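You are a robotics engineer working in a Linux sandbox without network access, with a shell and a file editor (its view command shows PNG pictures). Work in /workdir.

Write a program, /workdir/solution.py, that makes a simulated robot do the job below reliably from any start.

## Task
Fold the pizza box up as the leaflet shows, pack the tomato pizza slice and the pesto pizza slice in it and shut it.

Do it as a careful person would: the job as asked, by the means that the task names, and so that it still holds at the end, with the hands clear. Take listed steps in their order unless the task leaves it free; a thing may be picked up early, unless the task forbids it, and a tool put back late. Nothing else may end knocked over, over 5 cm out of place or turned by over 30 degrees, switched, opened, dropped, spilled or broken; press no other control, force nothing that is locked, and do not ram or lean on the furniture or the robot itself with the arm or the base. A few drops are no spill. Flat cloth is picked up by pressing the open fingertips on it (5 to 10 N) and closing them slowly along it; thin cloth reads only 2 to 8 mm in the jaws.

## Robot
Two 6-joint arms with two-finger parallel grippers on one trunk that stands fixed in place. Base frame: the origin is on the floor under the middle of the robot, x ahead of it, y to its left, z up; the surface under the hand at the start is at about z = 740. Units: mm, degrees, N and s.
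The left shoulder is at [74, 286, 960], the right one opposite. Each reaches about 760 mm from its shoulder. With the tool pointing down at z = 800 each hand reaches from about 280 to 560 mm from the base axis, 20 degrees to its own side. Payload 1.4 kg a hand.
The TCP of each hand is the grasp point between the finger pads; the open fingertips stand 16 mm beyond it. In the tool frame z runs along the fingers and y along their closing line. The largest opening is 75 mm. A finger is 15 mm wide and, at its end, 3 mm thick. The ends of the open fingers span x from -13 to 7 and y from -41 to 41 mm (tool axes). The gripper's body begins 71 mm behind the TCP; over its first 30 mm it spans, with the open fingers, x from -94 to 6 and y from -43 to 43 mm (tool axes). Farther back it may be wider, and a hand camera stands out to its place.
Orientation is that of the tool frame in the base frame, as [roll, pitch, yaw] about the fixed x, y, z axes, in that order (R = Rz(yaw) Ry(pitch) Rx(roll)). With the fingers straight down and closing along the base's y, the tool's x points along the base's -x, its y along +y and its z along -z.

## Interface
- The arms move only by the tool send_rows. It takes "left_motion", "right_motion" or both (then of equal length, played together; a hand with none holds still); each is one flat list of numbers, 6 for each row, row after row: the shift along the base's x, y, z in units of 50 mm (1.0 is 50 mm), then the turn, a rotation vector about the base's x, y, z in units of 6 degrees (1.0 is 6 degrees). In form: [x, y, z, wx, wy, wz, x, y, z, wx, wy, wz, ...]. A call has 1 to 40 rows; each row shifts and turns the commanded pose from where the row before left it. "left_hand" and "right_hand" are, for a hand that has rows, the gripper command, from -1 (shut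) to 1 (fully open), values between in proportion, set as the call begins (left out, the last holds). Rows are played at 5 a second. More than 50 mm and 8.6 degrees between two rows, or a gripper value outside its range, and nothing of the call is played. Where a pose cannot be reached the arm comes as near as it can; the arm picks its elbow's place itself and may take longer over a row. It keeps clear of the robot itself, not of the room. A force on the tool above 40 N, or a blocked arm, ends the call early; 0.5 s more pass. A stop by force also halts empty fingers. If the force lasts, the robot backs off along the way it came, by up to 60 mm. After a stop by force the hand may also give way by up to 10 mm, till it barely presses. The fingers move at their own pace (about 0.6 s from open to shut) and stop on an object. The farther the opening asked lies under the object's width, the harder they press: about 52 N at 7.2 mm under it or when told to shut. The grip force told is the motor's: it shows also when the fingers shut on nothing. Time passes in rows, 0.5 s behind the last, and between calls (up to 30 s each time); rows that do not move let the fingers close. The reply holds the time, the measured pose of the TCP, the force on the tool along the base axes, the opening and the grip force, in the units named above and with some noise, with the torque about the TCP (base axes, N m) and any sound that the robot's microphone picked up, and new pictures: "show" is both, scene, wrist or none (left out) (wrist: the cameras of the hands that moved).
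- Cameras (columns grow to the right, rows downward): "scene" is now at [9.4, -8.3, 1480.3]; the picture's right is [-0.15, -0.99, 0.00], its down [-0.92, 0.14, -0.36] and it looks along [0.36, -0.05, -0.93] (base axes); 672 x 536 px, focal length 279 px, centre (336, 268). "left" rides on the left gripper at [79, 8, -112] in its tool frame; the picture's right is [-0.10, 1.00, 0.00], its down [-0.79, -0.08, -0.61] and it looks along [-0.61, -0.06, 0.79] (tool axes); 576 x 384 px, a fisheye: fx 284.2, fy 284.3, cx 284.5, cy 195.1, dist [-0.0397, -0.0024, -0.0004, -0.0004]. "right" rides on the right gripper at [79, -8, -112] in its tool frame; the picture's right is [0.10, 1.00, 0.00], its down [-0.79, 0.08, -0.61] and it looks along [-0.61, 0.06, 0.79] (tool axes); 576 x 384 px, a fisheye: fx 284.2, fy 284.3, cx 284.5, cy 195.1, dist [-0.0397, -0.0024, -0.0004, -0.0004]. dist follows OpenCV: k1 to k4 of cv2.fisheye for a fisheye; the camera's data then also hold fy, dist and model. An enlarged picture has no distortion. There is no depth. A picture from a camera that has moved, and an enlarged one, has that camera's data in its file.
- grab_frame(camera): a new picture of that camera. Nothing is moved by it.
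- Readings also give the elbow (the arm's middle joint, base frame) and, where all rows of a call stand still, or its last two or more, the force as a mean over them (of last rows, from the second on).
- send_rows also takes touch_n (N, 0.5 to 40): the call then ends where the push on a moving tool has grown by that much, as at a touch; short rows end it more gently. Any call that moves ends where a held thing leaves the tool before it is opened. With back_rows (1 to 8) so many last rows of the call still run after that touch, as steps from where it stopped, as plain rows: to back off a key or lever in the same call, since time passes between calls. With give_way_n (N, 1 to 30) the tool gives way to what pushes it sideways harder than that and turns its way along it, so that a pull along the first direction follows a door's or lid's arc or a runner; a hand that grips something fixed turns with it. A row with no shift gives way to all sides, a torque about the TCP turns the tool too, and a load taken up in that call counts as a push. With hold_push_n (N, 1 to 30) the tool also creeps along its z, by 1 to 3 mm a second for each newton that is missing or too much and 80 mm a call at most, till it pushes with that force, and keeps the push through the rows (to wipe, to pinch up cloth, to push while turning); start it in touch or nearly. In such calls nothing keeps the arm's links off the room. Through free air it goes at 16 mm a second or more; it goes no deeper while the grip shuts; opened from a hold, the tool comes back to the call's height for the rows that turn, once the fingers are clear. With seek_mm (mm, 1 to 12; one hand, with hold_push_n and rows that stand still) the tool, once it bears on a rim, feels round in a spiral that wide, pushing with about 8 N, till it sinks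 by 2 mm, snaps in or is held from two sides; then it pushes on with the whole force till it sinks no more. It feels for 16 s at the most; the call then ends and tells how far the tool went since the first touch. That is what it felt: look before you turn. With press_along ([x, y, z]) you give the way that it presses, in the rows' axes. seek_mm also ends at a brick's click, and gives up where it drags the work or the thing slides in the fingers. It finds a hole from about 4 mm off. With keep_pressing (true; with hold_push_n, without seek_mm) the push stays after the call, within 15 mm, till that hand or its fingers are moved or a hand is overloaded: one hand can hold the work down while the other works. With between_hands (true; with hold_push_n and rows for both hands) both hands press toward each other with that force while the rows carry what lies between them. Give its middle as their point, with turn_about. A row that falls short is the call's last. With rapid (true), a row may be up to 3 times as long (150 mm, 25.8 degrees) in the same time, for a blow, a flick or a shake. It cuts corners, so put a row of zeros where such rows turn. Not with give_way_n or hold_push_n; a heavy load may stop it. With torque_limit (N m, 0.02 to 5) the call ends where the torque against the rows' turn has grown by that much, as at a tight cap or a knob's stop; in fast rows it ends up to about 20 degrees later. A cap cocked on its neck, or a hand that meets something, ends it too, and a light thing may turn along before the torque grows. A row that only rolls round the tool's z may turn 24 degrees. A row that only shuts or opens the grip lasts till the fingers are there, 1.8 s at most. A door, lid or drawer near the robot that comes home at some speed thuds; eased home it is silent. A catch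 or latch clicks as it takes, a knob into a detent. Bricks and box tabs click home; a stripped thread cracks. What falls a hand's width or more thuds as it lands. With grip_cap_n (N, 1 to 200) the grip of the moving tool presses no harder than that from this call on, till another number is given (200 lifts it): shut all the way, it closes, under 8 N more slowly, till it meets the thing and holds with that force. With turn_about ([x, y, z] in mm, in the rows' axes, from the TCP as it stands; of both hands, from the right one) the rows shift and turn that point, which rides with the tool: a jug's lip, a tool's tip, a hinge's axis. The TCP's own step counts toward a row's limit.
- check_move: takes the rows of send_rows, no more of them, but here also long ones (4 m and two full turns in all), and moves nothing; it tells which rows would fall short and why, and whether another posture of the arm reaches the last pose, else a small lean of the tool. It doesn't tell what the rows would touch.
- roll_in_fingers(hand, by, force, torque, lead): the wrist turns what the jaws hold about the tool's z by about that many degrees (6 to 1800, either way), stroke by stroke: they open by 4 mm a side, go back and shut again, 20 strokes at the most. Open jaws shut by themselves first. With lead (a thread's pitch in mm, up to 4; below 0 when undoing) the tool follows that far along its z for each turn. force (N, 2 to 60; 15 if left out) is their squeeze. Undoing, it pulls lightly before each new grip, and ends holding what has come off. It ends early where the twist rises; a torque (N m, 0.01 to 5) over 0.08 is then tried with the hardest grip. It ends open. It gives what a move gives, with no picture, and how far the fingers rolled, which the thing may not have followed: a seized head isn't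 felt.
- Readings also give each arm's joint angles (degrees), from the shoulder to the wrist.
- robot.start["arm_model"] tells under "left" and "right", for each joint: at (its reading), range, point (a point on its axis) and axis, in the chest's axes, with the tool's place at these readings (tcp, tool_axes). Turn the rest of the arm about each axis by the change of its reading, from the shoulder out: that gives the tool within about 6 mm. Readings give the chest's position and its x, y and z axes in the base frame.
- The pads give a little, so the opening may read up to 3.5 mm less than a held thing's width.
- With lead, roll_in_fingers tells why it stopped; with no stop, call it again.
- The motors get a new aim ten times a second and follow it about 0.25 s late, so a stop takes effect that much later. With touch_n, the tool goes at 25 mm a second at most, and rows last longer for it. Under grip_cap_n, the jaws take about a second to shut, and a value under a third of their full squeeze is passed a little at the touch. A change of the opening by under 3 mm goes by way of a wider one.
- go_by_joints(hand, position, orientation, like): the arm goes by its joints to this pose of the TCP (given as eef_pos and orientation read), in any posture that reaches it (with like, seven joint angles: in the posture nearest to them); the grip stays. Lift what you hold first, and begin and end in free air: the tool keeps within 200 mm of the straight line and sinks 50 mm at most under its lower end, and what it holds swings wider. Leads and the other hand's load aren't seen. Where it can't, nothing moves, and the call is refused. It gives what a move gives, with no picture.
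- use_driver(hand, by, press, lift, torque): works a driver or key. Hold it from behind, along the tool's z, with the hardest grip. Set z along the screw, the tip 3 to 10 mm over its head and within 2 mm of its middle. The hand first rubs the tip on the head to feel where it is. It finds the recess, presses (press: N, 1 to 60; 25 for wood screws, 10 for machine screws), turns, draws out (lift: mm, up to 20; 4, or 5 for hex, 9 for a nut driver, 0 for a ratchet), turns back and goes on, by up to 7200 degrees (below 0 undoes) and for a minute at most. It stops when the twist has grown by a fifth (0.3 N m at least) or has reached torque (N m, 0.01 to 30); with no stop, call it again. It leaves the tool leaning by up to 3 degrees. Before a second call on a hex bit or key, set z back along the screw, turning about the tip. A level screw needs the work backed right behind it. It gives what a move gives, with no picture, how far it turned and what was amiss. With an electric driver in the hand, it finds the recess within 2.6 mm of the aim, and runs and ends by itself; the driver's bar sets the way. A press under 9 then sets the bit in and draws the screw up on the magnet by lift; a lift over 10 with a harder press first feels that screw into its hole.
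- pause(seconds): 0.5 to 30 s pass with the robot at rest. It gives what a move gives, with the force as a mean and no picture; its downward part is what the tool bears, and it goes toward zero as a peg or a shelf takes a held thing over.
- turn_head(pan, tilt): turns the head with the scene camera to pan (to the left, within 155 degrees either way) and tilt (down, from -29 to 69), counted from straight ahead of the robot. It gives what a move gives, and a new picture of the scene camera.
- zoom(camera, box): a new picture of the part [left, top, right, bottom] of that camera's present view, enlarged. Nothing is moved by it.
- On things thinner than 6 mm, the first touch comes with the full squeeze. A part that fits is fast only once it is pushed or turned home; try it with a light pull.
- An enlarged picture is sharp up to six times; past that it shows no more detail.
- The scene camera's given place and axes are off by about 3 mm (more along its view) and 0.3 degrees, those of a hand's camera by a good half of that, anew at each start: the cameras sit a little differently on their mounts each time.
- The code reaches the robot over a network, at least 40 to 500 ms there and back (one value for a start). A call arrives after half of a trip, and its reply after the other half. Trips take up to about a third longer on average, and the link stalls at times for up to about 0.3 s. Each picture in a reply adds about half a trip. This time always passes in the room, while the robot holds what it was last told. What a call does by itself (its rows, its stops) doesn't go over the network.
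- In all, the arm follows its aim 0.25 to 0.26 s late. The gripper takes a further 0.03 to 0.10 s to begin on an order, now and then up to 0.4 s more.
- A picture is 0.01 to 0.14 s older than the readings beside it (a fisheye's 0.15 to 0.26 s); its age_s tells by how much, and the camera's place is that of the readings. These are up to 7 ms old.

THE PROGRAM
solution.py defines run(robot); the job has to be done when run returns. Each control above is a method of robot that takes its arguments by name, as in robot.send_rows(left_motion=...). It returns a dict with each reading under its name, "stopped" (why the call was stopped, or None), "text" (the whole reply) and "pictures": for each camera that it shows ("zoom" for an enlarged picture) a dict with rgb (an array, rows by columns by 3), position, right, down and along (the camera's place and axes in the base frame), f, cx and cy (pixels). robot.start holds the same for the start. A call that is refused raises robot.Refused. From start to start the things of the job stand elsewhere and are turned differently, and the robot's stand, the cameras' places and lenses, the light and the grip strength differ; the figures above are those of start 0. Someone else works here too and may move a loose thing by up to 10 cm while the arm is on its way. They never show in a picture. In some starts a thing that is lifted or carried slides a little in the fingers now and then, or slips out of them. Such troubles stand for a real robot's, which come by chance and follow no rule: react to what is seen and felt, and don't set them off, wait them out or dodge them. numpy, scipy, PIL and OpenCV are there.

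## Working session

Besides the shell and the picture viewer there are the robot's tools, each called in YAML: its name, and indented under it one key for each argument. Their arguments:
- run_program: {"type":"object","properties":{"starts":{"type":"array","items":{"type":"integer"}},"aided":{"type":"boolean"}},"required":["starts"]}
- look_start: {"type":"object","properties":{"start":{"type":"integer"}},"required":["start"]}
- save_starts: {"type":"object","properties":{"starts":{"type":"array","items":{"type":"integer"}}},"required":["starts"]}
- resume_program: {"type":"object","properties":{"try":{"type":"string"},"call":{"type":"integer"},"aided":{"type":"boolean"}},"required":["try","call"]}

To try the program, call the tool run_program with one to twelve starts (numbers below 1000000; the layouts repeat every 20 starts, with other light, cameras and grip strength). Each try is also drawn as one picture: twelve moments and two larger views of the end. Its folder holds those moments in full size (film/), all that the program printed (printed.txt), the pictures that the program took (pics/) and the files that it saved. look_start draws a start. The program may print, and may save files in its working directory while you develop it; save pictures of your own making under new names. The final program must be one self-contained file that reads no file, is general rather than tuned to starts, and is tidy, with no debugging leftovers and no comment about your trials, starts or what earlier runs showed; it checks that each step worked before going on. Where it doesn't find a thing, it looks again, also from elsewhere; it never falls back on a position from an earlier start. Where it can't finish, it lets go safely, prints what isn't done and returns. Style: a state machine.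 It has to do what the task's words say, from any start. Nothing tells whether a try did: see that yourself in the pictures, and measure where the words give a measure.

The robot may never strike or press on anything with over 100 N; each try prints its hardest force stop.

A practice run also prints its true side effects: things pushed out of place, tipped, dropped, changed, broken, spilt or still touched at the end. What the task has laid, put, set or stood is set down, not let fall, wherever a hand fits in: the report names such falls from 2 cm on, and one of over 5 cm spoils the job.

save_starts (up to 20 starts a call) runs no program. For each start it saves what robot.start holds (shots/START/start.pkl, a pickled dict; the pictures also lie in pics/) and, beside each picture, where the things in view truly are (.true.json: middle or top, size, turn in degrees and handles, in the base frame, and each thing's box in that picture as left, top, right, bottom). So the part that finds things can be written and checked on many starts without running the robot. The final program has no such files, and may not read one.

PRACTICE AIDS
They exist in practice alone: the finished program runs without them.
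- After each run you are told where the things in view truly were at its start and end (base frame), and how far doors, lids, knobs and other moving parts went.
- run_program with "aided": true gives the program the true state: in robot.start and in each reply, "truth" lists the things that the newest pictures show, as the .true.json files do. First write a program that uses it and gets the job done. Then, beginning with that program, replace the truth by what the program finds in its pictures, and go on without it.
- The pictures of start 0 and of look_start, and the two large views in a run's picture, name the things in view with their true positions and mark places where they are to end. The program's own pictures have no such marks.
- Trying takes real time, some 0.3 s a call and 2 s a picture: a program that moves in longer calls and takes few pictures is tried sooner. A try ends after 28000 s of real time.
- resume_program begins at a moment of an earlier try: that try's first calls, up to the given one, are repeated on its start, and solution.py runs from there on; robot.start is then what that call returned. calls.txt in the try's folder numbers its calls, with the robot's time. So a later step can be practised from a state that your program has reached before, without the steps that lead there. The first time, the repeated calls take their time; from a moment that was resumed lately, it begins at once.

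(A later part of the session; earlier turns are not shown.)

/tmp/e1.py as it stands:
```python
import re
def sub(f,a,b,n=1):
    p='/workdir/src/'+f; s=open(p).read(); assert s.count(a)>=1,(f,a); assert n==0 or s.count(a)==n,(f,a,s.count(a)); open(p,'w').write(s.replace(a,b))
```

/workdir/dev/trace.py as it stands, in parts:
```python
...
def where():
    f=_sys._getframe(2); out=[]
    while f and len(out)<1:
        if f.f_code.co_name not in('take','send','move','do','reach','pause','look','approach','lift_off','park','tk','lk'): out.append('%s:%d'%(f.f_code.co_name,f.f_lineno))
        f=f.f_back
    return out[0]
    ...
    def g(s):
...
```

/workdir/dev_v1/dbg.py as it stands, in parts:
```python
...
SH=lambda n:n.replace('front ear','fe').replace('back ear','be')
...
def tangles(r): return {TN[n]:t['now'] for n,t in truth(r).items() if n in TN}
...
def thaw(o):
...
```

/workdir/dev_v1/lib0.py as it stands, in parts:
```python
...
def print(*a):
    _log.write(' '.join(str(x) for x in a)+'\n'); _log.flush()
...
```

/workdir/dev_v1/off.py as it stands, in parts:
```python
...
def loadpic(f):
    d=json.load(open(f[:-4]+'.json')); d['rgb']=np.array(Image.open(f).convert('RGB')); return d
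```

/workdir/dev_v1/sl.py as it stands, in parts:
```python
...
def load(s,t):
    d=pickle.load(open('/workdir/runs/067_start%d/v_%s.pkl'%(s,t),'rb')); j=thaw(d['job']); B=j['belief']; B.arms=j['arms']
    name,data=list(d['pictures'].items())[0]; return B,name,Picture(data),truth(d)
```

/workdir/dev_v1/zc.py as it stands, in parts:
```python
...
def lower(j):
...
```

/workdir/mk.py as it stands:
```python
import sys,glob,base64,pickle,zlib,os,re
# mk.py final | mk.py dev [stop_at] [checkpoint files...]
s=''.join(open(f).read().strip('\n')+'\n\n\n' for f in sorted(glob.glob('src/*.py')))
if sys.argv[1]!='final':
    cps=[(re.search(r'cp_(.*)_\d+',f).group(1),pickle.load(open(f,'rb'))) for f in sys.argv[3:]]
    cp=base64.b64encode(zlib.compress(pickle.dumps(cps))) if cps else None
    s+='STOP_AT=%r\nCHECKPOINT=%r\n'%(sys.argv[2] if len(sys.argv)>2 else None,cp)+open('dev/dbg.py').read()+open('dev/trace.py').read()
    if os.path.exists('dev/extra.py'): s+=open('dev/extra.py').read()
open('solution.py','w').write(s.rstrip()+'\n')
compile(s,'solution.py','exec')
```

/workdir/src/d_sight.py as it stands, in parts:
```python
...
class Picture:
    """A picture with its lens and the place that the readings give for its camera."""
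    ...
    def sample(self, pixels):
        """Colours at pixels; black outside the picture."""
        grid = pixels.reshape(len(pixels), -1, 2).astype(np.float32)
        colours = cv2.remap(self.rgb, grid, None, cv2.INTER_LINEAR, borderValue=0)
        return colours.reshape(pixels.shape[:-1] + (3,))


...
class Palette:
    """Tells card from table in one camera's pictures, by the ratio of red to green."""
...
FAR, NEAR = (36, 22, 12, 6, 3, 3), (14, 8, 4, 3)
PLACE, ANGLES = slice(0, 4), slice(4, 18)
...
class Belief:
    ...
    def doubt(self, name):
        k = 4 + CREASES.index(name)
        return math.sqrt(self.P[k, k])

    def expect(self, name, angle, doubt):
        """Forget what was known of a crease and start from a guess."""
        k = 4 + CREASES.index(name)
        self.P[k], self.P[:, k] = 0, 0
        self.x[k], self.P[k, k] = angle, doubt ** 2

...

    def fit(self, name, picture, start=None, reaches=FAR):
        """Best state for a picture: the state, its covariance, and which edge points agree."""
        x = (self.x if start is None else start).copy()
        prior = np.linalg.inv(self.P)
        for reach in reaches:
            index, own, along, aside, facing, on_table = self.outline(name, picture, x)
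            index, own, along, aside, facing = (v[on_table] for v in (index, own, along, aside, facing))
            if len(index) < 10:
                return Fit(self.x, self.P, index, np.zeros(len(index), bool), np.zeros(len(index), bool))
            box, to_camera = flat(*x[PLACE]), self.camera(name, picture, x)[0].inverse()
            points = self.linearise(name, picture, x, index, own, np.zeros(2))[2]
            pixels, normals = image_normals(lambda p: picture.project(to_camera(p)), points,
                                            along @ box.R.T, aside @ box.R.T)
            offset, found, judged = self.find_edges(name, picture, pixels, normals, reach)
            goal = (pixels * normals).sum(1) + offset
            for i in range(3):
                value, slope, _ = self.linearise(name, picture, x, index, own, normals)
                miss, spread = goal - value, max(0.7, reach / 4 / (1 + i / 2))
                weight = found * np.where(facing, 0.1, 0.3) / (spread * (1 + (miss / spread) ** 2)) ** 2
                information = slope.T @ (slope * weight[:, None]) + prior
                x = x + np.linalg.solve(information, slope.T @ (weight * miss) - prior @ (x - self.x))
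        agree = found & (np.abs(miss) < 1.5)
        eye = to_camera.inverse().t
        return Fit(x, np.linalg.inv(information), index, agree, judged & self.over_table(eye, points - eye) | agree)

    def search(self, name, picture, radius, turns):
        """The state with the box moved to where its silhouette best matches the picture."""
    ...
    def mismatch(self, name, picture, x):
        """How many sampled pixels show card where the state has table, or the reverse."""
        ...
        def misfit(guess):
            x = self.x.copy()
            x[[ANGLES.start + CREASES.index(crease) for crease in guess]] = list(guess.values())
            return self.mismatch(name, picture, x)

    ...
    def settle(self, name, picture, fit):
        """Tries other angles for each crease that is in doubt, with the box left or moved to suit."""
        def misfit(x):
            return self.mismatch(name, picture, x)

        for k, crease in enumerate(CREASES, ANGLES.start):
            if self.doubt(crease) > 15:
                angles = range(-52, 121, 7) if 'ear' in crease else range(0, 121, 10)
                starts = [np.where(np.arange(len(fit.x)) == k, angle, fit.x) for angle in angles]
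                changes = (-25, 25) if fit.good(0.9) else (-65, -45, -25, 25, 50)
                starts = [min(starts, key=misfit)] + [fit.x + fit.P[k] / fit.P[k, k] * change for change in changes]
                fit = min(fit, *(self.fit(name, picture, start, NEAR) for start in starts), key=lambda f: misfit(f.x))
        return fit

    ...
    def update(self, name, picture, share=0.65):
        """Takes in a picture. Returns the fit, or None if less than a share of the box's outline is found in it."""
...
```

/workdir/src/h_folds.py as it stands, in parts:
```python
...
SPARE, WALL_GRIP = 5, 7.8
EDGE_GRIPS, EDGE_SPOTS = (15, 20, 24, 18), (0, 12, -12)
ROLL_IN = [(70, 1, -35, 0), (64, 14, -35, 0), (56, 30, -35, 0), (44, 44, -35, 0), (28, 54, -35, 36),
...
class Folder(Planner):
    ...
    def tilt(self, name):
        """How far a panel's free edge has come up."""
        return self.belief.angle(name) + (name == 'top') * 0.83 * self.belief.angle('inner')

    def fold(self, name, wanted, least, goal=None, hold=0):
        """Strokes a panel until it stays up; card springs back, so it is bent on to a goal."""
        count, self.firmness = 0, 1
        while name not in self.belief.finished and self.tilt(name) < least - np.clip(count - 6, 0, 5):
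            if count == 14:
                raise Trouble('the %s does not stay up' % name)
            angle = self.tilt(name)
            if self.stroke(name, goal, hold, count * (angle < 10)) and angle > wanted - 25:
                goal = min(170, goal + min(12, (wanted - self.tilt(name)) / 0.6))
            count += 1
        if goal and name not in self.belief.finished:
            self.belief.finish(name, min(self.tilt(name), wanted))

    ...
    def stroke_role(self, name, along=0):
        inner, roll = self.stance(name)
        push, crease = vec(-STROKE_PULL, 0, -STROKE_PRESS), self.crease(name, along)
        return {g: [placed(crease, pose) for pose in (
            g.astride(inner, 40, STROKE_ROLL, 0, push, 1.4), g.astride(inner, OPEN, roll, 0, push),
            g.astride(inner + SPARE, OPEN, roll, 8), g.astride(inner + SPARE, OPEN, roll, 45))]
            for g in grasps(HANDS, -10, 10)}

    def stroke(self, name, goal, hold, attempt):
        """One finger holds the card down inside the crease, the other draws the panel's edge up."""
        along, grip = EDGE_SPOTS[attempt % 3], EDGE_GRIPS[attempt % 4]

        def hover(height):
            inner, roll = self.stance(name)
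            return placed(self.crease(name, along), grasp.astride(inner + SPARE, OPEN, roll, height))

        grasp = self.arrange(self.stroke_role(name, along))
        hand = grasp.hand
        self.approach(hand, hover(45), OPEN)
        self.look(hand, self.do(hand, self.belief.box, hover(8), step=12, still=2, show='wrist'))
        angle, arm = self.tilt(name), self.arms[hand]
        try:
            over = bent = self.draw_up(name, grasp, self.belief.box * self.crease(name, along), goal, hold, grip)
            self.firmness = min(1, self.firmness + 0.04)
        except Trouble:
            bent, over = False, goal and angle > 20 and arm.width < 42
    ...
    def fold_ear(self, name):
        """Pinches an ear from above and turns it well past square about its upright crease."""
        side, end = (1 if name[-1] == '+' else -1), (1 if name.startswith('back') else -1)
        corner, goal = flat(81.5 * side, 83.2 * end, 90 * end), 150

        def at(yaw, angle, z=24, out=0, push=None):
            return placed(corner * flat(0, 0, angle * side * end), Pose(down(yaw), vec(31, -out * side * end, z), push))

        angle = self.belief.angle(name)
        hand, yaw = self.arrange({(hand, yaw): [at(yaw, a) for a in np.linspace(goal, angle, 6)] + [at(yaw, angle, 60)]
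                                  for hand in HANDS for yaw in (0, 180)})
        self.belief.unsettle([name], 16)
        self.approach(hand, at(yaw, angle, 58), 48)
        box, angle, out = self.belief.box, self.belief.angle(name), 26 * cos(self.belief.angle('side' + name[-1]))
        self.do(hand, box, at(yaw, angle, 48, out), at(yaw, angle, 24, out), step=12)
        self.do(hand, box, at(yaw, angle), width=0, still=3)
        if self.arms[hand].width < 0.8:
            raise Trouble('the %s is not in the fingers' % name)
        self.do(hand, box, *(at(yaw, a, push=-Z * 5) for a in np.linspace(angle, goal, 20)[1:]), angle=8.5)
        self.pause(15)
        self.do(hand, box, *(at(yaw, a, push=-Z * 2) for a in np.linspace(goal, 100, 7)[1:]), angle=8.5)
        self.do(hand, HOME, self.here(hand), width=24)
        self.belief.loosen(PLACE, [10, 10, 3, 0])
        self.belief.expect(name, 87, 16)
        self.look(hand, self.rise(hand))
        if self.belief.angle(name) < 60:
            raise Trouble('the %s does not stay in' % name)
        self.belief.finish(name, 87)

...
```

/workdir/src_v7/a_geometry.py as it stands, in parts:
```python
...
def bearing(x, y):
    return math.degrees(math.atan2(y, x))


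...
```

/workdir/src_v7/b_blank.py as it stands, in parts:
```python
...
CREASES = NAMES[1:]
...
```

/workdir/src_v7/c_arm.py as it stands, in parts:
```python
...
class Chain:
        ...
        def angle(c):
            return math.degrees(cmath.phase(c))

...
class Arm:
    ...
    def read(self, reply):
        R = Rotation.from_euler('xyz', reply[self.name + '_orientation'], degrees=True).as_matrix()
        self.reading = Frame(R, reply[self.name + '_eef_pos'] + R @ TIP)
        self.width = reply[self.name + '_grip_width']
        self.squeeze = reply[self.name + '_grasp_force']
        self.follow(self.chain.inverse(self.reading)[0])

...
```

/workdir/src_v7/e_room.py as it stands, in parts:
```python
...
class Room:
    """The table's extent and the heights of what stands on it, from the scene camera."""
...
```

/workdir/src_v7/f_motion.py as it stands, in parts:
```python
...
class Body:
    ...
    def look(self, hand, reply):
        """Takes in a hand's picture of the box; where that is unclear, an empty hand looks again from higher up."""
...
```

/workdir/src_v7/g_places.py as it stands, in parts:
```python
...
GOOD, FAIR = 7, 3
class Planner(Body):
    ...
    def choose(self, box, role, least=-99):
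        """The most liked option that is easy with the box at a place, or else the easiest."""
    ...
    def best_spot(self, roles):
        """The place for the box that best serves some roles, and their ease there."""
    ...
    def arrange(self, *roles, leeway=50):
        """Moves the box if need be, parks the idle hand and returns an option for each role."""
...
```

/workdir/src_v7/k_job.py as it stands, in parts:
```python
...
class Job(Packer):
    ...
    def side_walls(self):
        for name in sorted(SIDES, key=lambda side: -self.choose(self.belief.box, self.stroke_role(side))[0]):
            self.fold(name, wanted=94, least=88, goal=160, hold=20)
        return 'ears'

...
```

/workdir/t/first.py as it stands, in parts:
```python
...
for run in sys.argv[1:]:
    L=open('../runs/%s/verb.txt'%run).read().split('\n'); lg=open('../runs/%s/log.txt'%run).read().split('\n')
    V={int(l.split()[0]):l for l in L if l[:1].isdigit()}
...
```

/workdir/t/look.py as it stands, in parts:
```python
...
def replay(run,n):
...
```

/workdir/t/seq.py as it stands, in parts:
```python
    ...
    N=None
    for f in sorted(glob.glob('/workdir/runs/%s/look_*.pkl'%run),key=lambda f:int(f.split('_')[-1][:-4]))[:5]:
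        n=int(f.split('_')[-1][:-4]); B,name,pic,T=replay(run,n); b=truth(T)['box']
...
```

```bash
cd /workdir/t; cat pl.py | head -20; cat > /tmp/x8.py <<'E'
exec(open('/workdir/t/look.py').read().split("if __name__")[0])
for f in sorted(glob.glob('/workdir/runs/079*/cp_lid_edges_*.pkl')):
    n,t,st,room=pickle.load(open(f,'rb')); J=thaw(st); J.belief.arms=J.arms; J.belief.room=Room.__new__(Room); J.room.__dict__.update(room)
    if J.belief.angle('wing-')>10: continue
    o=f[23:25]+' '+str(J.belief.x[:3].round().astype(int))
    for w in ('wing-','wing+'):
        role=J.stroke_role(w); o+=' | '+' '.join('%d'%J.choose(J.belief.box,{g:p})[0] for g,p in role.items() if g.hand=='left')
        e,s=J.best_spot([{g:p for g,p in role.items() if g.pitch==0}]); o+=' -> %.0f %s %d'%(e,s.t[:2].astype(int),bearing(*s.R[:2,0]))
    print(o)
E
python3 /tmp/x8.py; sed -n 1,200p ../src/c_arm.py | grep -n "def \|^[A-Z]" 
```

```text
exec(open('/workdir/t/look.py').read().split("if __name__")[0])
for run,n in (('070_start8',83),('070_start2',320)):
    B,name,pic,T=replay(run,n); a=B.arms[name]
    tool,axes,pts=a.chain.forward(a.q); print(run,a.q,'\n tip',tool.t,'\n R',tool.R.round(2).tolist(),'\n',pts,'wrist',tool(a.chain.wrist_in_tool),a.chain.wrist_in_tool, off_platform(tool)); print(tool(HAND).round())
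27 [331 112  -7] | 3 0 -1 1 7 0 -> 7 [330 100] -10 | 3 6 3 7 5 3 -> 7 [360 100] 10
33 [340 125   1] | -1 -2 -4 1 2 -4 -> 7 [360 100] 0 | 6 7 5 7 7 5 -> 7 [345 100] 0
33 [355  71   2] | 0 4 0 7 2 0 -> 7 [360 100] 0 | 7 5 5 7 7 5 -> 7 [345 100] 0
41 [392 142 -12] | 7 7 7 7 7 7 -> 7 [330 100] -10 | 1 6 2 7 1 3 -> 7 [330 100] 0
43 [339 106   1] | 0 -2 -3 1 4 -3 -> 7 [360 100] 0 | 6 7 5 7 7 5 -> 7 [345 100] 0
43 [356 100   1] | 2 1 0 5 6 0 -> 7 [345 100] -10 | 5 6 4 7 7 4 -> 7 [345 100] 0
43 [359 119   2] | 3 1 0 4 7 0 -> 7 [345 100] -10 | 5 7 4 7 7 4 -> 7 [345 100] 0
45 [347 123   0] | 2 0 0 4 7 0 -> 7 [360 100] 0 | 5 7 5 7 7 5 -> 7 [345 100] 0
49 [343 147   9] | -19 -13 -20 -8 -16 -16 -> 7 [360 100] 0 | 1 0 -2 5 7 -4 -> 7 [345 100] 0
49 [350 126   0] | 4 0 0 3 7 1 -> 7 [360 100] 0 | 5 7 4 7 7 5 -> 7 [345 100] 0
51 [321 101  -1] | -7 -9 -10 -6 -3 -11 -> 7 [360 100] 0 | 6 7 4 7 7 4 -> 7 [345 100] 0
53 [338 100   0] | -2 -2 -4 1 2 -5 -> 7 [360 100] 0 | 6 7 5 7 7 5 -> 7 [345 100] 0
56 [354 120  -4] | 7 5 7 6 7 6 -> 7 [345 100] -10 | 4 6 4 7 5 4 -> 7 [345 120] 0
57 [339 124  -2] | 5 0 0 2 7 0 -> 7 [360 100] 0 | 5 7 4 7 7 5 -> 7 [345 100] 0
3:TIP = vec(0, 0, 16)
4:OPEN = 75.0
5:JOINTS = [0, 1, 3, 4, 5, 6]
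6:STIFFNESS = vec(80, 80, 80, 10, 10, 10)
7:PLAY = vec(0.33, 0.15, 0.12, 0.1, 0.22, 0.5)
8:DRAG = vec(0.16, 0.35, 0.25, 0.15, 0.2, 0.2)
9:SAG = vec(0, 0.06, 0.25, 0.5, 0.5, 1.5)
10:MOST_GIVE = 130
11:USUAL = vec(0, 20, 95, 65, 90, 0)
12:ERRORS = vec(0.45, 0.7, 0.8, 3, 1.3, 2.6, 2.5, 2.5, 2.5)
13:HAND = np.array([(x, side * y, z) for side in (-1, 1) for x, y, z in (
16:FINGERS = HAND[:, 2] > -50
17:GRIPPER = (HAND[:, 2] > -120) & (HAND[:, 0] < 50)
19:Pose = namedtuple('Pose', 'R t push at', defaults=(None, vec(0, 0, 0)))
20:Pose.__doc__ = """Tool axes, the middle between the fingertips, and a push made at a tool point."""
23:def placed(frame, pose):
28:def raised(pose, height):
32:def drawn_back(pose, distance):
36:def off_platform(tool):
42:def down(yaw, lean=0):
50:    def __init__(self, model, chest):
63:    def usual_errors(self):
70:    def corrected(self, errors):
77:    def forward(self, q):
86:    def inverse(self, pose):
88:        def planar(v):
91:        def angle(c):
116:    def margin(self, q):
119:    def nearest(self, pose):
129:    def give(self, q, pose):
135:    def sag(self, q):
148:    def __init__(self, name, start):
158:    def read(self, reply):
165:    def follow(self, q):
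170:    def links(self):
173:    def command_for(self, pose, true_chain):
187:    def pushing(self):<string>:1161: RuntimeWarning: overflow encountered in scalar subtract
```

```bash
cd /workdir; cat > /tmp/e.py <<'E'
exec(open('/tmp/e1.py').read())
sub('d_sight.py','''    def fit(self, name, picture, start=None, reaches=FAR):
        """Best state for a picture: the state, its covariance, and which edge points agree."""
        x = (self.x if start is None else start).copy()
        prior = np.linalg.inv(self.P)
''','''    def fit(self, name, picture, start=None, reaches=FAR, free=()):
        """Best state for a picture, its covariance, and which edge points agree. Free parts keep near the start."""
        x = (self.x if start is None else start).copy()
        mean, prior = np.where(np.isin(np.arange(len(x)), free), x, self.x), np.linalg.inv(self.P)
''')
sub('d_sight.py',"prior @ (x - self.x))\n        agree","prior @ (x - mean))\n        agree")
sub('d_sight.py','''        def misfit(x):
            return self.mismatch(name, picture, x)

        for k, crease in enumerate(CREASES, ANGLES.start):
''','''        def misfit(x):
            return self.mismatch(name, picture, x) + abs(x[k]) / 12

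        for k, crease in enumerate(CREASES, ANGLES.start):
''')
sub('d_sight.py','''                starts = [min(starts, key=misfit)] + [fit.x + fit.P[k] / fit.P[k, k] * change for change in changes]
                fit = min(fit, *(self.fit(name, picture, start, NEAR) for start in starts), key=lambda f: misfit(f.x))
''','''                fits = [self.fit(name, picture, fit.x + fit.P[k] / fit.P[k, k] * change, NEAR) for change in changes]
                fits += [self.fit(name, picture, start, NEAR, [k]) for start in sorted(starts, key=misfit)[:2]]
                fit = min(fit, *fits, key=lambda f: misfit(f.x))
''')
sub('h_folds.py',"(15, 20, 24, 18), (0, 12, -12)","(15, 20, 18, 22), (0, 12, -6)")
sub('h_folds.py','''            if self.stroke(name, goal, hold, count * (angle < 10)) and angle > wanted - 25:
                goal = min(170, goal + min(12, (wanted - self.tilt(name)) / 0.6))
''','''            bent = self.stroke(name, goal, hold, count * (angle < 10))
            if bent and angle > wanted - 25:
                goal = min(170, goal + 6)
            elif bent and self.tilt(name) < min(angle + 8, 55):
                self.belief.expect(name, 0, 12)
''')
sub('h_folds.py','''        grasp = self.arrange(self.stroke_role(name, along))
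''','''        role = self.stroke_role(name, along)
        if 'wing' in name and self.tilt(name) < 10 and attempt % 5 < 4:
            upright = {grasp: poses for grasp, poses in role.items() if not grasp.pitch}
            role = upright if self.best_spot([upright])[0] >= FAIR else role
        grasp = self.arrange(role)
''')
sub('h_folds.py','''        if self.arms[hand].width < 0.8:
''','''        if self.arms[hand].width < 0.8:
            self.belief.expect(name, max(-42, angle - 50) if angle > -25 else 65, 16)
''')
sub('k_job.py',"wanted=94, least=88","wanted=95, least=86")
E
python3 /tmp/e.py; cd t; cat > /tmp/x9.py <<'E'
exec(open('/workdir/t/look.py').read().split("if __name__")[0])
import re,random
random.seed(3); out=[]; jobs=[]
for d in sorted(glob.glob('/workdir/runs/079*')):
    run=d.split('/')[-1]
    for f in glob.glob(d+'/look_*.pkl'):
        L=pickle.load(open(f,'rb')); dd=np.sqrt(np.diag(L[1][1]))[ANGLES]
        if dd.max()>15 and L[0]!='scene': jobs.append((run,int(re.search(r'look_(\d+)',f)[1])))
jobs=random.sample(jobs,150)[int(sys.argv[1])::2]+[[('079_start40',154),('079_start59',191),('079_start49',377),('079_start49',517)],[('079_start49',526),('079_start43',502),('079_start43',525),('079_start43',487)]][int(sys.argv[1])]
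for run,n in jobs:
    d='/workdir/runs/'+run; B,name,pic,T=replay(run,n); B.palettes[name]=Palette(Picture(loadpic(sorted(glob.glob(d+'/pics/*_%s.json'%name))[0][:-5]+'.png')))
    cs=[c for c in CREASES if B.doubt(c)>15]; t=tangles(T)
    m=0
    for l in open(d+'/verb.txt'):
        if l[0].isdigit(): m=int(l.split()[0])
        elif 'LOOK' in l and m==n: old=l
    g=B.update(name,pic,0.8)
    for c in cs:
        if c not in t: continue
        mm=re.search(re.escape(SH(c))+r' (-?\d+)/',old); eo=int(mm[1])-t[c] if mm else 0; en=B.angle(c)-t[c]
        out.append((abs(eo)>12,abs(en)>12))
        if (abs(eo)>12)!=(abs(en)>12): print(run[9:],n,c,'true %d old %+d new %+d(%d)'%(t[c],eo,en,B.doubt(c)),'None'*('None' in old),'none'*(g is None))
print(len(out),np.sum(out,0))
E
python3 /tmp/x9.py 0 > /tmp/o1 & python3 /tmp/x9.py 1; wait; cat /tmp/o1
```

```text
41 126 back ear- true -30 old +17 new -8(15)  
49 550 wing- true 0 old +42 new -3(2)  
49 461 wing- true 0 old +38 new -3(2)  
43 581 wing- true 0 old +41 new -2(3)  
57 198 back ear- true 88 old +0 new -78(6)  
49 707 wing- true 0 old +44 new -2(2)  
49 154 back ear- true -43 old +44 new +0(0)  
59 281 back ear- true 11 old +74 new -9(1)  
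51 153 back ear- true 87 old +0 new -84(1)  
49 405 wing- true 0 old +44 new -3(2)  
43 195 back ear- true 88 old +0 new -85(1)  
43 344 top true 35 old -5 new +16(11)  
59 269 back ear- true 11 old +74 new +0(39)  
49 152 back ear- true -43 old +30 new +5(16)  
49 517 wing- true 0 old +43 new -2(2)  
56 153 back ear+ true 86 old +0 new -17(14)  
40 154 back ear- true -43 old +44 new +0(0)  
41 156 back ear+ true -16 old +10 new +13(27)  
53 93 back ear- true -27 old +21 new +3(16)  
49 447 wing- true 0 old +43 new -3(2)  
43 502 wing- true 0 old +40 new +0(3)  
43 525 wing- true 0 old +51 new -3(2)  
43 487 wing- true 0 old +32 new -2(3)  
104 [24 13]
49 153 back ear- true -43 old +44 new +1(1)  
43 487 wing- true 0 old +32 new -2(3)  
27 203 front ear+ true -43 old +38 new +0(1)  
43 609 wing- true 0 old +43 new -2(2)  
40 210 back ear- true -43 old +44 new +0(0)  
49 433 wing- true 0 old +44 new -2(2)  
27 243 front ear- true 88 old +0 new -90(1)  
40 289 side- true 80 old +18 new -8(5)  
56 167 front ear- true 89 old +0 new -84(1)  
49 651 wing- true 0 old +43 new -2(2)  
59 303 back ear- true 11 old +85 new -8(1)  
45 198 back ear- true 88 old +0 new -84(2)  
40 221 side- true 80 old +13 new +0(1)  
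49 665 wing- true 0 old +43 new -2(2)  
49 475 wing- true 0 old +43 new -3(2)  
59 293 back ear- true 11 old +74 new -9(1)  
49 608 wing- true 0 old +31 new +1(4)  
57 206 back ear+ true 87 old +0 new -12(14)  
59 228 back ear- true 29 old +57 new +0(4)  
59 204 back ear- true 29 old +58 new -4(5)  
40 307 back ear- true -43 old +44 new +0(1)  
43 345 top true 35 old +11 new +39(13)  
40 154 back ear- true -43 old +44 new +0(0)  
59 191 back ear- true -43 old +45 new +0(0)  
49 377 wing- true 0 old +44 new -2(2)  
49 517 wing- true 0 old +43 new -2(2)  
102 [27 11]
```

```bash
cd /workdir; cat > /tmp/e.py <<'E'
exec(open('/tmp/e1.py').read())
sub('d_sight.py',"+ abs(x[k]) / 12\n","+ abs(x[k] - self.x[k] * ('ear' in crease)) / 15\n")
sub('d_sight.py','''        """Tries other angles for each crease that is in doubt, with the box left or moved to suit."""
''','''        """Tries other angles for each crease in doubt. In a tie an ear is as expected, any other panel lower."""
''')
E
python3 /tmp/e.py; cd t; python3 /tmp/x9.py 0 > /tmp/o1 & python3 /tmp/x9.py 1 > /tmp/o2; wait; cat /tmp/o1 /tmp/o2 | grep -v "wing- true 0 old +[345]. new [-+][0-3]("
```

```text
49 153 back ear- true -43 old +44 new +1(1)  
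27 203 front ear+ true -43 old +38 new +0(1)  
40 210 back ear- true -43 old +44 new +0(0)  
40 289 side- true 80 old +18 new -8(5)  
40 221 side- true 80 old +13 new +0(1)  
59 228 back ear- true 29 old +57 new +0(3)  
59 204 back ear- true 29 old +58 new -2(4)  
40 307 back ear- true -43 old +44 new +0(1)  
43 345 top true 35 old +11 new +39(13)  
40 154 back ear- true -43 old +44 new +0(0)  
59 191 back ear- true -43 old +45 new +0(0)  
102 [27  9]
41 126 back ear- true -30 old +17 new -8(15)  
49 154 back ear- true -43 old +44 new +0(0)  
43 344 top true 35 old -5 new +16(11)  
49 152 back ear- true -43 old +30 new +5(16)  
40 154 back ear- true -43 old +44 new +0(0)  
53 93 back ear- true -27 old +21 new +3(16)  
104 [24 10]
```

```bash
cd /workdir; python3 mk.py dev; cd t; python3 smoke.py 6 2>&1 | tail -3; FAIL=0.01 python3 smoke.py 3 2>&1 | tail -2 | cut -c1-300; grep -h "serving board\|moved" ../runs/079_start49/printed.txt | head -3
```

```text
3:survey 6:calibrate 78:side_walls 117:ears 195:front_wall 368:lid_edges 382:back_wall 422:packing 452:shut 
start 6 calls 452 6s
Not done: the front wall is not rolled in with its tabs home; the wings and the flap of the lid are not folded; the back wall is not up; the slices are not both packed; the lid is not shut.
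start 3 calls 217 6s
```

run_program:
  starts: [40,59,49,42,44,46,47,48,50,52,54,58]
  aided: true

```text
start 40: the program ran to its end; ended at 1630 s after 568 calls; force stops 0; side effects: none; picture: runs/080_start40/film.png
truly, at the start (base frame, mm): pizza box middle [281.0, 36.0, 741.0], turned 28.0 degrees; tomato pizza slice middle [362.0, -205.0, 763.0], turned 177.0 degrees; pizza box inside top [280.0, 37.0, 743.0], turned 28.0 degrees; pesto pizza slice middle [352.0, -305.0, 763.0], turned 170.0 degrees; pizza box left side middle [192.0, -11.0, 741.0], turned to 0.0 degrees (shut 90.0, open 0.0); pizza box back wall middle [232.0, 129.0, 741.0], turned to -0.0 degrees (shut 90.0, open 0.0); pizza box right side middle [369.0, 82.0, 741.0], turned to 0.0 degrees (shut 90.0, open 0.0); pizza box front wall middle [329.0, -57.0, 741.0], turned to -0.0 degrees (shut 90.0, open 0.0); pizza box left back ear middle [144.0, 82.0, 741.0], turned to 0.0 degrees (shut 90.0, open 0.0); pizza box wall top middle [339.0, -77.0, 741.0], turned to 0.0 degrees (shut 90.0, open 0.0); pizza box right back ear middle [321.0, 175.0, 741.0], turned to 0.0 degrees (shut 90.0, open 0.0); pizza box left front ear middle [241.0, -104.0, 741.0], turned to 0.0 degrees (shut 90.0, open 0.0); pizza box right front ear middle [418.0, -12.0, 741.0], turned to 0.0 degrees (shut 90.0, open 0.0); pizza box inner wall middle [349.0, -96.0, 741.0], turned to 0.0 degrees (shut 90.0, open 0.0); pizza box lid middle [185.0, 218.0, 741.0], turned to 0.0 degrees (shut 90.0, open 0.0); serving board middle [357.0, -255.0, 746.0], turned 174.0 degrees
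truly, at the end (base frame, mm): pizza box middle [345.0, 84.0, 741.0], turned 2.0 degrees; tomato pizza slice middle [382.0, 84.0, 754.0], turned -89.0 degrees; pizza box inside top [345.0, 86.0, 743.0], turned 2.0 degrees; pesto pizza slice middle [307.0, 84.0, 754.0], turned -89.0 degrees; serving board middle [357.0, -255.0, 746.0], turned 174.0 degrees; slim beaker middle [400.0, -790.0, 796.0], turned -90.0 degrees; pizza box left back ear middle [282.0, 166.0, 760.0], turned to 89.2 degrees (shut 90.0, open 0.0); beaker ring middle [256.0, -839.0, 748.0], turned -82.0 degrees; pizza box back wall middle [343.0, 172.0, 760.0], turned to 86.6 degrees (shut 90.0, open 0.0); pizza box right back ear middle [403.0, 169.0, 760.0], turned to 89.2 degrees (shut 90.0, open 0.0)
truly, parts that move: pizza box left side turns from 90 (shut) to 0 (open) degrees: 0 at the start, 0 to 144.7 on the way, 89.5 at the end; pizza box back wall turns from 90 (shut) to 0 (open) degrees: -0 at the start, -0.8 to 90.7 on the way, 86.6 at the end; pizza box right side turns from 90 (shut) to 0 (open) degrees: 0 at the start, 0 to 147.1 on the way, 89.5 at the end; pizza box front wall turns from 90 (shut) to 0 (open) degrees: -0 at the start, -0 to 90.8 on the way, 89.2 at the end; pizza box left back ear turns from 90 (shut) to 0 (open) degrees: 0 at the start, -24.9 to 148.2 on the way, 89.2 at the end; pizza box wall top turns from 90 (shut) to 0 (open) degrees: 0 at the start, 0 to 98.2 on the way, 81.3 at the end; pizza box right back ear turns from 90 (shut) to 0 (open) degrees: 0 at the start, -26.6 to 148.5 on the way, 89.2 at the end; pizza box left front ear turns from 90 (shut) to 0 (open) degrees: 0 at the start, -24.9 to 149.6 on the way, 89.5 at the end
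packing: a pose of the right hand is out of reach
packing: the pesto slice is not where it was

start 59: the program ran to its end; ended at 1732 s after 579 calls; force stops 2, the hardest at 40 N; side effects: none; picture: runs/080_start59/film.png
truly, at the start (base frame, mm): pizza box middle [341.0, 104.0, 741.0], turned -22.0 degrees; tomato pizza slice middle [489.0, -169.0, 763.0], turned -129.0 degrees; pizza box inside top [342.0, 105.0, 743.0], turned -22.0 degrees; pesto pizza slice middle [563.0, -236.0, 763.0], turned -136.0 degrees; pizza box left side middle [248.0, 142.0, 741.0], turned to 0.0 degrees (shut 90.0, open 0.0); pizza box back wall middle [381.0, 201.0, 741.0], turned to -0.0 degrees (shut 90.0, open 0.0); pizza box left back ear middle [289.0, 238.0, 741.0], turned to 0.0 degrees (shut 90.0, open 0.0); pizza box front wall middle [301.0, 6.0, 741.0], turned to -0.0 degrees (shut 90.0, open 0.0); pizza box left front ear middle [208.0, 44.0, 741.0], turned to 0.0 degrees (shut 90.0, open 0.0); pizza box right side middle [433.0, 66.0, 741.0], turned to 0.0 degrees (shut 90.0, open 0.0); pizza box wall top middle [292.0, -14.0, 741.0], turned to 0.0 degrees (shut 90.0, open 0.0); pizza box inner wall middle [284.0, -34.0, 741.0], turned to 0.0 degrees (shut 90.0, open 0.0); pizza box right back ear middle [473.0, 162.0, 741.0], turned to 0.0 degrees (shut 90.0, open 0.0); pizza box right front ear middle [393.0, -32.0, 741.0], turned to 0.0 degrees (shut 90.0, open 0.0); pizza box lid middle [419.0, 293.0, 741.0], turned to 0.0 degrees (shut 90.0, open 0.0); pizza box left lid wing middle [336.0, 331.0, 741.0], turned to 0.0 degrees (shut 90.0, open 0.0)
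truly, at the end (base frame, mm): pizza box middle [343.0, 81.0, 741.0], turned 0.0 degrees; tomato pizza slice middle [305.0, 81.0, 754.0], turned -91.0 degrees; pizza box inside top [343.0, 83.0, 743.0], turned 0.0 degrees; pesto pizza slice middle [378.0, 83.0, 754.0], turned -90.0 degrees; pizza box left back ear middle [283.0, 165.0, 760.0], turned to 89.2 degrees (shut 90.0, open 0.0); pizza box back wall middle [344.0, 169.0, 760.0], turned to 86.4 degrees (shut 90.0, open 0.0); beaker ring middle [356.0, -839.0, 748.0], turned -82.0 degrees; pizza box right back ear middle [404.0, 164.0, 760.0], turned to 89.2 degrees (shut 90.0, open 0.0); slim beaker middle [500.0, -790.0, 796.0], turned -90.0 degrees
truly, parts that move: pizza box left side turns from 90 (shut) to 0 (open) degrees: 0 at the start, 0 to 157.1 on the way, 89.9 at the end; pizza box back wall turns from 90 (shut) to 0 (open) degrees: -0 at the start, -0.7 to 90.7 on the way, 86.4 at the end; pizza box left back ear turns from 90 (shut) to 0 (open) degrees: 0 at the start, -68.1 to 146.6 on the way, 89.2 at the end; pizza box front wall turns from 90 (shut) to 0 (open) degrees: -0 at the start, -0 to 90.7 on the way, 89.2 at the end; pizza box left front ear turns from 90 (shut) to 0 (open) degrees: 0 at the start, -68.2 to 148.9 on the way, 89.5 at the end; pizza box right side turns from 90 (shut) to 0 (open) degrees: 0 at the start, 0 to 146.1 on the way, 89.5 at the end; pizza box wall top turns from 90 (shut) to 0 (open) degrees: 0 at the start, 0 to 98.3 on the way, 81.1 at the end; pizza box inner wall turns from 90 (shut) to 0 (open) degrees: 0 at the start, 0 to 109.5 on the way, 97.6 at the end

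start 49: the program ran to its end; ended at 1536 s after 563 calls; force stops 2, the hardest at 40 N; side effects: none; picture: runs/080_start49/film.png
truly, at the start (base frame, mm): pizza box middle [283.0, 131.0, 741.0], turned 10.0 degrees; tomato pizza slice middle [291.0, -133.0, 763.0], turned -141.0 degrees; pizza box inside top [283.0, 132.0, 743.0], turned 10.0 degrees; pesto pizza slice middle [350.0, -214.0, 763.0], turned -148.0 degrees; pizza box right side middle [382.0, 148.0, 741.0], turned to 0.0 degrees (shut 90.0, open 0.0); pizza box front wall middle [301.0, 27.0, 741.0], turned to -0.0 degrees (shut 90.0, open 0.0); pizza box back wall middle [265.0, 235.0, 741.0], turned to -0.0 degrees (shut 90.0, open 0.0); pizza box left side middle [184.0, 114.0, 741.0], turned to 0.0 degrees (shut 90.0, open 0.0); pizza box wall top middle [305.0, 6.0, 741.0], turned to 0.0 degrees (shut 90.0, open 0.0); pizza box right front ear middle [400.0, 44.0, 741.0], turned to 0.0 degrees (shut 90.0, open 0.0); pizza box right back ear middle [364.0, 251.0, 741.0], turned to 0.0 degrees (shut 90.0, open 0.0); pizza box inner wall middle [309.0, -16.0, 741.0], turned to 0.0 degrees (shut 90.0, open 0.0); pizza box left front ear middle [203.0, 9.0, 741.0], turned to 0.0 degrees (shut 90.0, open 0.0); pizza box left back ear middle [167.0, 217.0, 741.0], turned to 0.0 degrees (shut 90.0, open 0.0); pizza box lid middle [248.0, 333.0, 741.0], turned to 0.0 degrees (shut 90.0, open 0.0); pizza box right lid wing middle [337.0, 351.0, 741.0], turned to 0.0 degrees (shut 90.0, open 0.0)
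truly, at the end (base frame, mm): pizza box middle [357.0, 99.0, 741.0], turned -2.0 degrees; tomato pizza slice middle [325.0, 97.0, 754.0], turned -92.0 degrees; pizza box inside top [357.0, 100.0, 743.0], turned -2.0 degrees; pesto pizza slice middle [396.0, 100.0, 754.0], turned -93.0 degrees; slim beaker middle [400.0, -740.0, 796.0], turned -90.0 degrees; beaker ring middle [257.0, -789.0, 748.0], turned -82.0 degrees; pizza box left back ear middle [299.0, 184.0, 760.0], turned to 89.2 degrees (shut 90.0, open 0.0); serving board middle [348.0, -203.0, 746.0], turned -159.0 degrees; pizza box back wall middle [360.0, 186.0, 760.0], turned to 86.5 degrees (shut 90.0, open 0.0); pizza box right back ear middle [420.0, 180.0, 760.0], turned to 89.2 degrees (shut 90.0, open 0.0); spacer tube middle [430.0, -850.0, 790.0], turned -90.0 degrees; pizza box left lid wing middle [280.0, 106.0, 761.0], turned to 89.7 degrees (shut 90.0, open 0.0)
truly, parts that move: pizza box right side turns from 90 (shut) to 0 (open) degrees: 0 at the start, 0 to 147.9 on the way, 89.6 at the end; pizza box front wall turns from 90 (shut) to 0 (open) degrees: -0 at the start, -0 to 90.7 on the way, 89.2 at the end; pizza box back wall turns from 90 (shut) to 0 (open) degrees: -0 at the start, -0.5 to 90.7 on the way, 86.5 at the end; pizza box left side turns from 90 (shut) to 0 (open) degrees: 0 at the start, 0 to 146.8 on the way, 89.5 at the end; pizza box wall top turns from 90 (shut) to 0 (open) degrees: 0 at the start, 0 to 98.2 on the way, 81.1 at the end; pizza box right front ear turns from 90 (shut) to 0 (open) degrees: 0 at the start, -27.8 to 149 on the way, 89.8 at the end; pizza box right back ear turns from 90 (shut) to 0 (open) degrees: 0 at the start, -27.9 to 128.8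 on the way, 89.2 at the end; pizza box inner wall turns from 90 (shut) to 0 (open) degrees: 0 at the start, -0.4 to 111.3 on the way, 97.7 at the end

start 42: the program ran to its end; ended at 1602 s after 594 calls; force stops 0; side effects: none; picture: runs/080_start42/film.png
truly, at the start (base frame, mm): pizza box middle [384.0, 166.0, 741.0], turned 21.0 degrees; tomato pizza slice middle [326.0, -122.0, 763.0], turned 117.0 degrees; pizza box inside top [383.0, 168.0, 743.0], turned 21.0 degrees; pesto pizza slice middle [234.0, -162.0, 763.0], turned 110.0 degrees; pizza box back wall middle [347.0, 265.0, 741.0], turned to -0.0 degrees (shut 90.0, open 0.0); pizza box left back ear middle [254.0, 229.0, 741.0], turned to 0.0 degrees (shut 90.0, open 0.0); slim beaker middle [400.0, -640.0, 796.0], turned -90.0 degrees; pizza box left side middle [290.0, 131.0, 741.0], turned to 0.0 degrees (shut 90.0, open 0.0); pizza box lid middle [312.0, 358.0, 741.0], turned to 0.0 degrees (shut 90.0, open 0.0); pizza box right back ear middle [441.0, 299.0, 741.0], turned to 0.0 degrees (shut 90.0, open 0.0); pizza box left lid wing middle [226.0, 329.0, 741.0], turned to 0.0 degrees (shut 90.0, open 0.0); pizza box right side middle [478.0, 201.0, 741.0], turned to 0.0 degrees (shut 90.0, open 0.0); pizza box front wall middle [421.0, 67.0, 741.0], turned to -0.0 degrees (shut 90.0, open 0.0); pizza box right lid wing middle [396.0, 393.0, 741.0], turned to 0.0 degrees (shut 90.0, open 0.0); pizza box left front ear middle [327.0, 32.0, 741.0], turned to 0.0 degrees (shut 90.0, open 0.0); pizza box wall top middle [428.0, 47.0, 741.0], turned to 0.0 degrees (shut 90.0, open 0.0)
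truly, at the end (base frame, mm): pizza box middle [351.0, 105.0, 741.0], turned 10.0 degrees; tomato pizza slice middle [380.0, 118.0, 754.0], turned 101.0 degrees; pizza box inside top [351.0, 107.0, 743.0], turned 10.0 degrees; pesto pizza slice middle [313.0, 103.0, 754.0], turned 100.0 degrees; slim beaker middle [400.0, -640.0, 796.0], turned -90.0 degrees; beaker ring middle [257.0, -689.0, 748.0], turned -82.0 degrees; spacer tube middle [430.0, -750.0, 790.0], turned -90.0 degrees; pizza box back wall middle [335.0, 192.0, 760.0], turned to 86.7 degrees (shut 90.0, open 0.0); pizza box left back ear middle [277.0, 177.0, 760.0], turned to 89.2 degrees (shut 90.0, open 0.0); pizza box right back ear middle [396.0, 198.0, 760.0], turned to 89.2 degrees (shut 90.0, open 0.0); serving board middle [280.0, -141.0, 746.0], turned 113.0 degrees; pizza box lid middle [350.0, 112.0, 775.0], turned to 95.6 degrees (shut 90.0, open 0.0)
truly, parts that move: pizza box back wall turns from 90 (shut) to 0 (open) degrees: -0 at the start, -0.5 to 90.7 on the way, 86.7 at the end; pizza box left back ear turns from 90 (shut) to 0 (open) degrees: 0 at the start, -19.9 to 147.6 on the way, 89.2 at the end; pizza box left side turns from 90 (shut) to 0 (open) degrees: 0 at the start, 0 to 144.6 on the way, 89.5 at the end; pizza box lid turns from 90 (shut) to 0 (open) degrees: 0 at the start, -1 to 95.7 on the way, 95.6 at the end; pizza box right back ear turns from 90 (shut) to 0 (open) degrees: 0 at the start, -28 to 148.2 on the way, 89.2 at the end; pizza box left lid wing turns from 90 (shut) to 0 (open) degrees: 0 at the start, 0 to 159 on the way, 90 at the end; pizza box right side turns from 90 (shut) to 0 (open) degrees: 0 at the start, 0 to 146 on the way, 89.5 at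 the end; pizza box front wall turns from 90 (shut) to 0 (open) degrees: -0 at the start, -0.1 to 90.7 on the way, 89.2 at the end
packing: the pesto slice is out of reach

start 44: the program ran to its end; ended at 1748 s after 634 calls; force stops 1, the hardest at 40 N; side effects: none; picture: runs/080_start44/film.png
truly, at the start (base frame, mm): pizza box middle [444.0, 217.0, 741.0], turned 2.0 degrees; tomato pizza slice middle [339.0, -86.0, 763.0], turned -154.0 degrees; pizza box inside top [444.0, 218.0, 743.0], turned 2.0 degrees; pesto pizza slice middle [377.0, -179.0, 763.0], turned -161.0 degrees; serving board middle [358.0, -133.0, 746.0], turned -157.0 degrees; pizza box left side middle [344.0, 213.0, 741.0], turned to 0.0 degrees (shut 90.0, open 0.0); pizza box left front ear middle [348.0, 107.0, 741.0], turned to 0.0 degrees (shut 90.0, open 0.0); pizza box front wall middle [448.0, 111.0, 741.0], turned to -0.0 degrees (shut 90.0, open 0.0); pizza box wall top middle [448.0, 89.0, 741.0], turned to 0.0 degrees (shut 90.0, open 0.0); pizza box inner wall middle [449.0, 68.0, 741.0], turned to 0.0 degrees (shut 90.0, open 0.0); pizza box left back ear middle [341.0, 318.0, 741.0], turned to 0.0 degrees (shut 90.0, open 0.0); pizza box back wall middle [441.0, 322.0, 741.0], turned to -0.0 degrees (shut 90.0, open 0.0); pizza box right side middle [545.0, 220.0, 741.0], turned to 0.0 degrees (shut 90.0, open 0.0); pizza box right front ear middle [548.0, 114.0, 741.0], turned to 0.0 degrees (shut 90.0, open 0.0); pizza box right back ear middle [541.0, 324.0, 741.0], turned to 0.0 degrees (shut 90.0, open 0.0); pizza box left lid wing middle [347.0, 421.0, 741.0], turned to 0.0 degrees (shut 90.0, open 0.0)
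truly, at the end (base frame, mm): pizza box middle [315.0, 120.0, 741.0], turned 1.0 degrees; tomato pizza slice middle [280.0, 122.0, 754.0], turned -89.0 degrees; pizza box inside top [315.0, 122.0, 743.0], turned 1.0 degrees; pesto pizza slice middle [349.0, 125.0, 754.0], turned -89.0 degrees; beaker ring middle [307.0, -689.0, 748.0], turned -82.0 degrees; slim beaker middle [450.0, -640.0, 796.0], turned -90.0 degrees; pizza box left back ear middle [254.0, 203.0, 760.0], turned to 89.2 degrees (shut 90.0, open 0.0); pizza box back wall middle [314.0, 208.0, 760.0], turned to 86.3 degrees (shut 90.0, open 0.0); pizza box right back ear middle [374.0, 205.0, 760.0], turned to 89.2 degrees (shut 90.0, open 0.0); spacer tube middle [480.0, -750.0, 790.0], turned -90.0 degrees; pizza box lid middle [315.0, 128.0, 775.0], turned to 96.0 degrees (shut 90.0, open 0.0); pizza box left lid wing middle [238.0, 124.0, 761.0], turned to 88.1 degrees (shut 90.0, open 0.0); pizza box left side middle [234.0, 119.0, 760.0], turned to 89.6 degrees (shut 90.0, open 0.0); serving board middle [359.0, -137.0, 746.0], turned -159.0 degrees
truly, parts that move: pizza box left side turns from 90 (shut) to 0 (open) degrees: 0 at the start, 0 to 146.5 on the way, 89.6 at the end; pizza box left front ear turns from 90 (shut) to 0 (open) degrees: 0 at the start, -28.8 to 149.7 on the way, 89.5 at the end; pizza box front wall turns from 90 (shut) to 0 (open) degrees: -0 at the start, -0.1 to 90.7 on the way, 89.2 at the end; pizza box wall top turns from 90 (shut) to 0 (open) degrees: 0 at the start, -0.1 to 98.4 on the way, 81.5 at the end; pizza box inner wall turns from 90 (shut) to 0 (open) degrees: 0 at the start, -1.4 to 108.9 on the way, 97.3 at the end; pizza box left back ear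 turns from 90 (shut) to 0 (open) degrees: 0 at the start, -28.8 to 148.5 on the way, 89.2 at the end; pizza box back wall turns from 90 (shut) to 0 (open) degrees: -0 at the start, -0.4 to 90.7 on the way, 86.3 at the end; pizza box right side turns from 90 (shut) to 0 (open) degrees: 0 at the start, 0 to 149.1 on the way, 90.1 at the end

start 46: the program ran to its end; ended at 1384 s after 474 calls; force stops 0; side effects: none; picture: runs/080_start46/film.png
truly, at the start (base frame, mm): pizza box middle [356.0, 120.0, 741.0], turned 1.0 degrees; tomato pizza slice middle [458.0, -245.0, 763.0], turned -113.0 degrees; pizza box inside top [356.0, 122.0, 743.0], turned 1.0 degrees; pesto pizza slice middle [547.0, -290.0, 763.0], turned -120.0 degrees; pizza box left side middle [256.0, 119.0, 741.0], turned to 0.0 degrees (shut 90.0, open 0.0); pizza box front wall middle [358.0, 15.0, 741.0], turned to -0.0 degrees (shut 90.0, open 0.0); pizza box left front ear middle [258.0, 13.0, 741.0], turned to 0.0 degrees (shut 90.0, open 0.0); pizza box wall top middle [358.0, -7.0, 741.0], turned to 0.0 degrees (shut 90.0, open 0.0); pizza box back wall middle [354.0, 226.0, 741.0], turned to -0.0 degrees (shut 90.0, open 0.0); pizza box inner wall middle [358.0, -28.0, 741.0], turned to 0.0 degrees (shut 90.0, open 0.0); pizza box right side middle [456.0, 122.0, 741.0], turned to 0.0 degrees (shut 90.0, open 0.0); pizza box left back ear middle [255.0, 223.0, 741.0], turned to 0.0 degrees (shut 90.0, open 0.0); pizza box right front ear middle [457.0, 16.0, 741.0], turned to 0.0 degrees (shut 90.0, open 0.0); pizza box right back ear middle [454.0, 226.0, 741.0], turned to 0.0 degrees (shut 90.0, open 0.0); slim beaker middle [400.0, -790.0, 796.0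], turned -90.0 degrees; pizza box lid middle [353.0, 326.0, 741.0], turned to 0.0 degrees (shut 90.0, open 0.0)
truly, at the end (base frame, mm): pizza box middle [344.0, 126.0, 741.0], turned 1.0 degrees; tomato pizza slice middle [458.0, -245.0, 763.0], turned -113.0 degrees; pizza box inside top [344.0, 128.0, 743.0], turned 1.0 degrees; pesto pizza slice middle [547.0, -290.0, 763.0], turned -120.0 degrees; pizza box inner wall middle [346.0, 33.0, 783.0], turned to 84.1 degrees (shut 90.0, open 0.0); pizza box wall top middle [346.0, 16.0, 774.0], turned to 26.1 degrees (shut 90.0, open 0.0); pizza box right back ear middle [403.0, 211.0, 760.0], turned to 88.0 degrees (shut 90.0, open 0.0); pizza box left back ear middle [282.0, 209.0, 761.0], turned to 88.5 degrees (shut 90.0, open 0.0); pizza box front wall middle [346.0, 28.0, 756.0], turned to 52.4 degrees (shut 90.0, open 0.0); pizza box back wall middle [343.0, 231.0, 741.0], turned to 0.0 degrees (shut 90.0, open 0.0); pizza box right side middle [426.0, 127.0, 760.0], turned to 90.2 degrees (shut 90.0, open 0.0); pizza box left side middle [262.0, 125.0, 760.0], turned to 86.9 degrees (shut 90.0, open 0.0); pizza box left front ear middle [286.0, 41.0, 761.0], turned to 87.1 degrees (shut 90.0, open 0.0); pizza box right front ear middle [404.0, 43.0, 760.0], turned to 88.1 degrees (shut 90.0, open 0.0); pizza box lid middle [341.0, 331.0, 742.0], turned to -0.0 degrees (shut 90.0, open 0.0); pizza box right lid wing middle [432.0, 335.0, 742.0], turned to 0.0 degrees (shut 90.0, open 0.0)
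truly, parts that move: pizza box left side turns from 90 (shut) to 0 (open) degrees: 0 at the start, 0 to 145.1 on the way, 86.9 at the end; pizza box front wall turns from 90 (shut) to 0 (open) degrees: -0 at the start, -0 to 90.9 on the way, 52.4 at the end; pizza box left front ear turns from 90 (shut) to 0 (open) degrees: 0 at the start, -26 to 149.7 on the way, 87.1 at the end; pizza box wall top turns from 90 (shut) to 0 (open) degrees: 0 at the start, -1.2 to 98.5 on the way, 26.1 at the end; pizza box back wall turns from 90 (shut) to 0 (open) degrees: -0 at the start, -0.8 to 0.9 on the way, 0 at the end; pizza box inner wall turns from 90 (shut) to 0 (open) degrees: 0 at the start, -0.5 to 140.6 on the way, 84.1 at the end; pizza box right side turns from 90 (shut) to 0 (open) degrees: 0 at the start, 0 to 151.9 on the way, 90.2 at the end; pizza box left back ear turns from 90 (shut) to 0 (open) degrees: 0 at the start, -26 to 149.2 on the way, 88.5 at the end
front_wall: the front wall has not stayed rolled in
front_wall: the front wall has not stayed rolled in
front_wall: the front wall has not stayed rolled in
front_wall: the front wall has not stayed rolled in
front_wall: the front wall has not stayed rolled in
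front_wall: the front wall has not stayed rolled in
front_wall: the front wall has not stayed rolled in
Not done: the front wall is not rolled in with its tabs home; the wings and the flap of the lid are not folded; the back wall is not up; the slices are not both packed; the lid is not shut.

start 47: the program ran to its end; ended at 1438 s after 524 calls; force stops 1, the hardest at 40 N; side effects: none; picture: runs/080_start47/film.png
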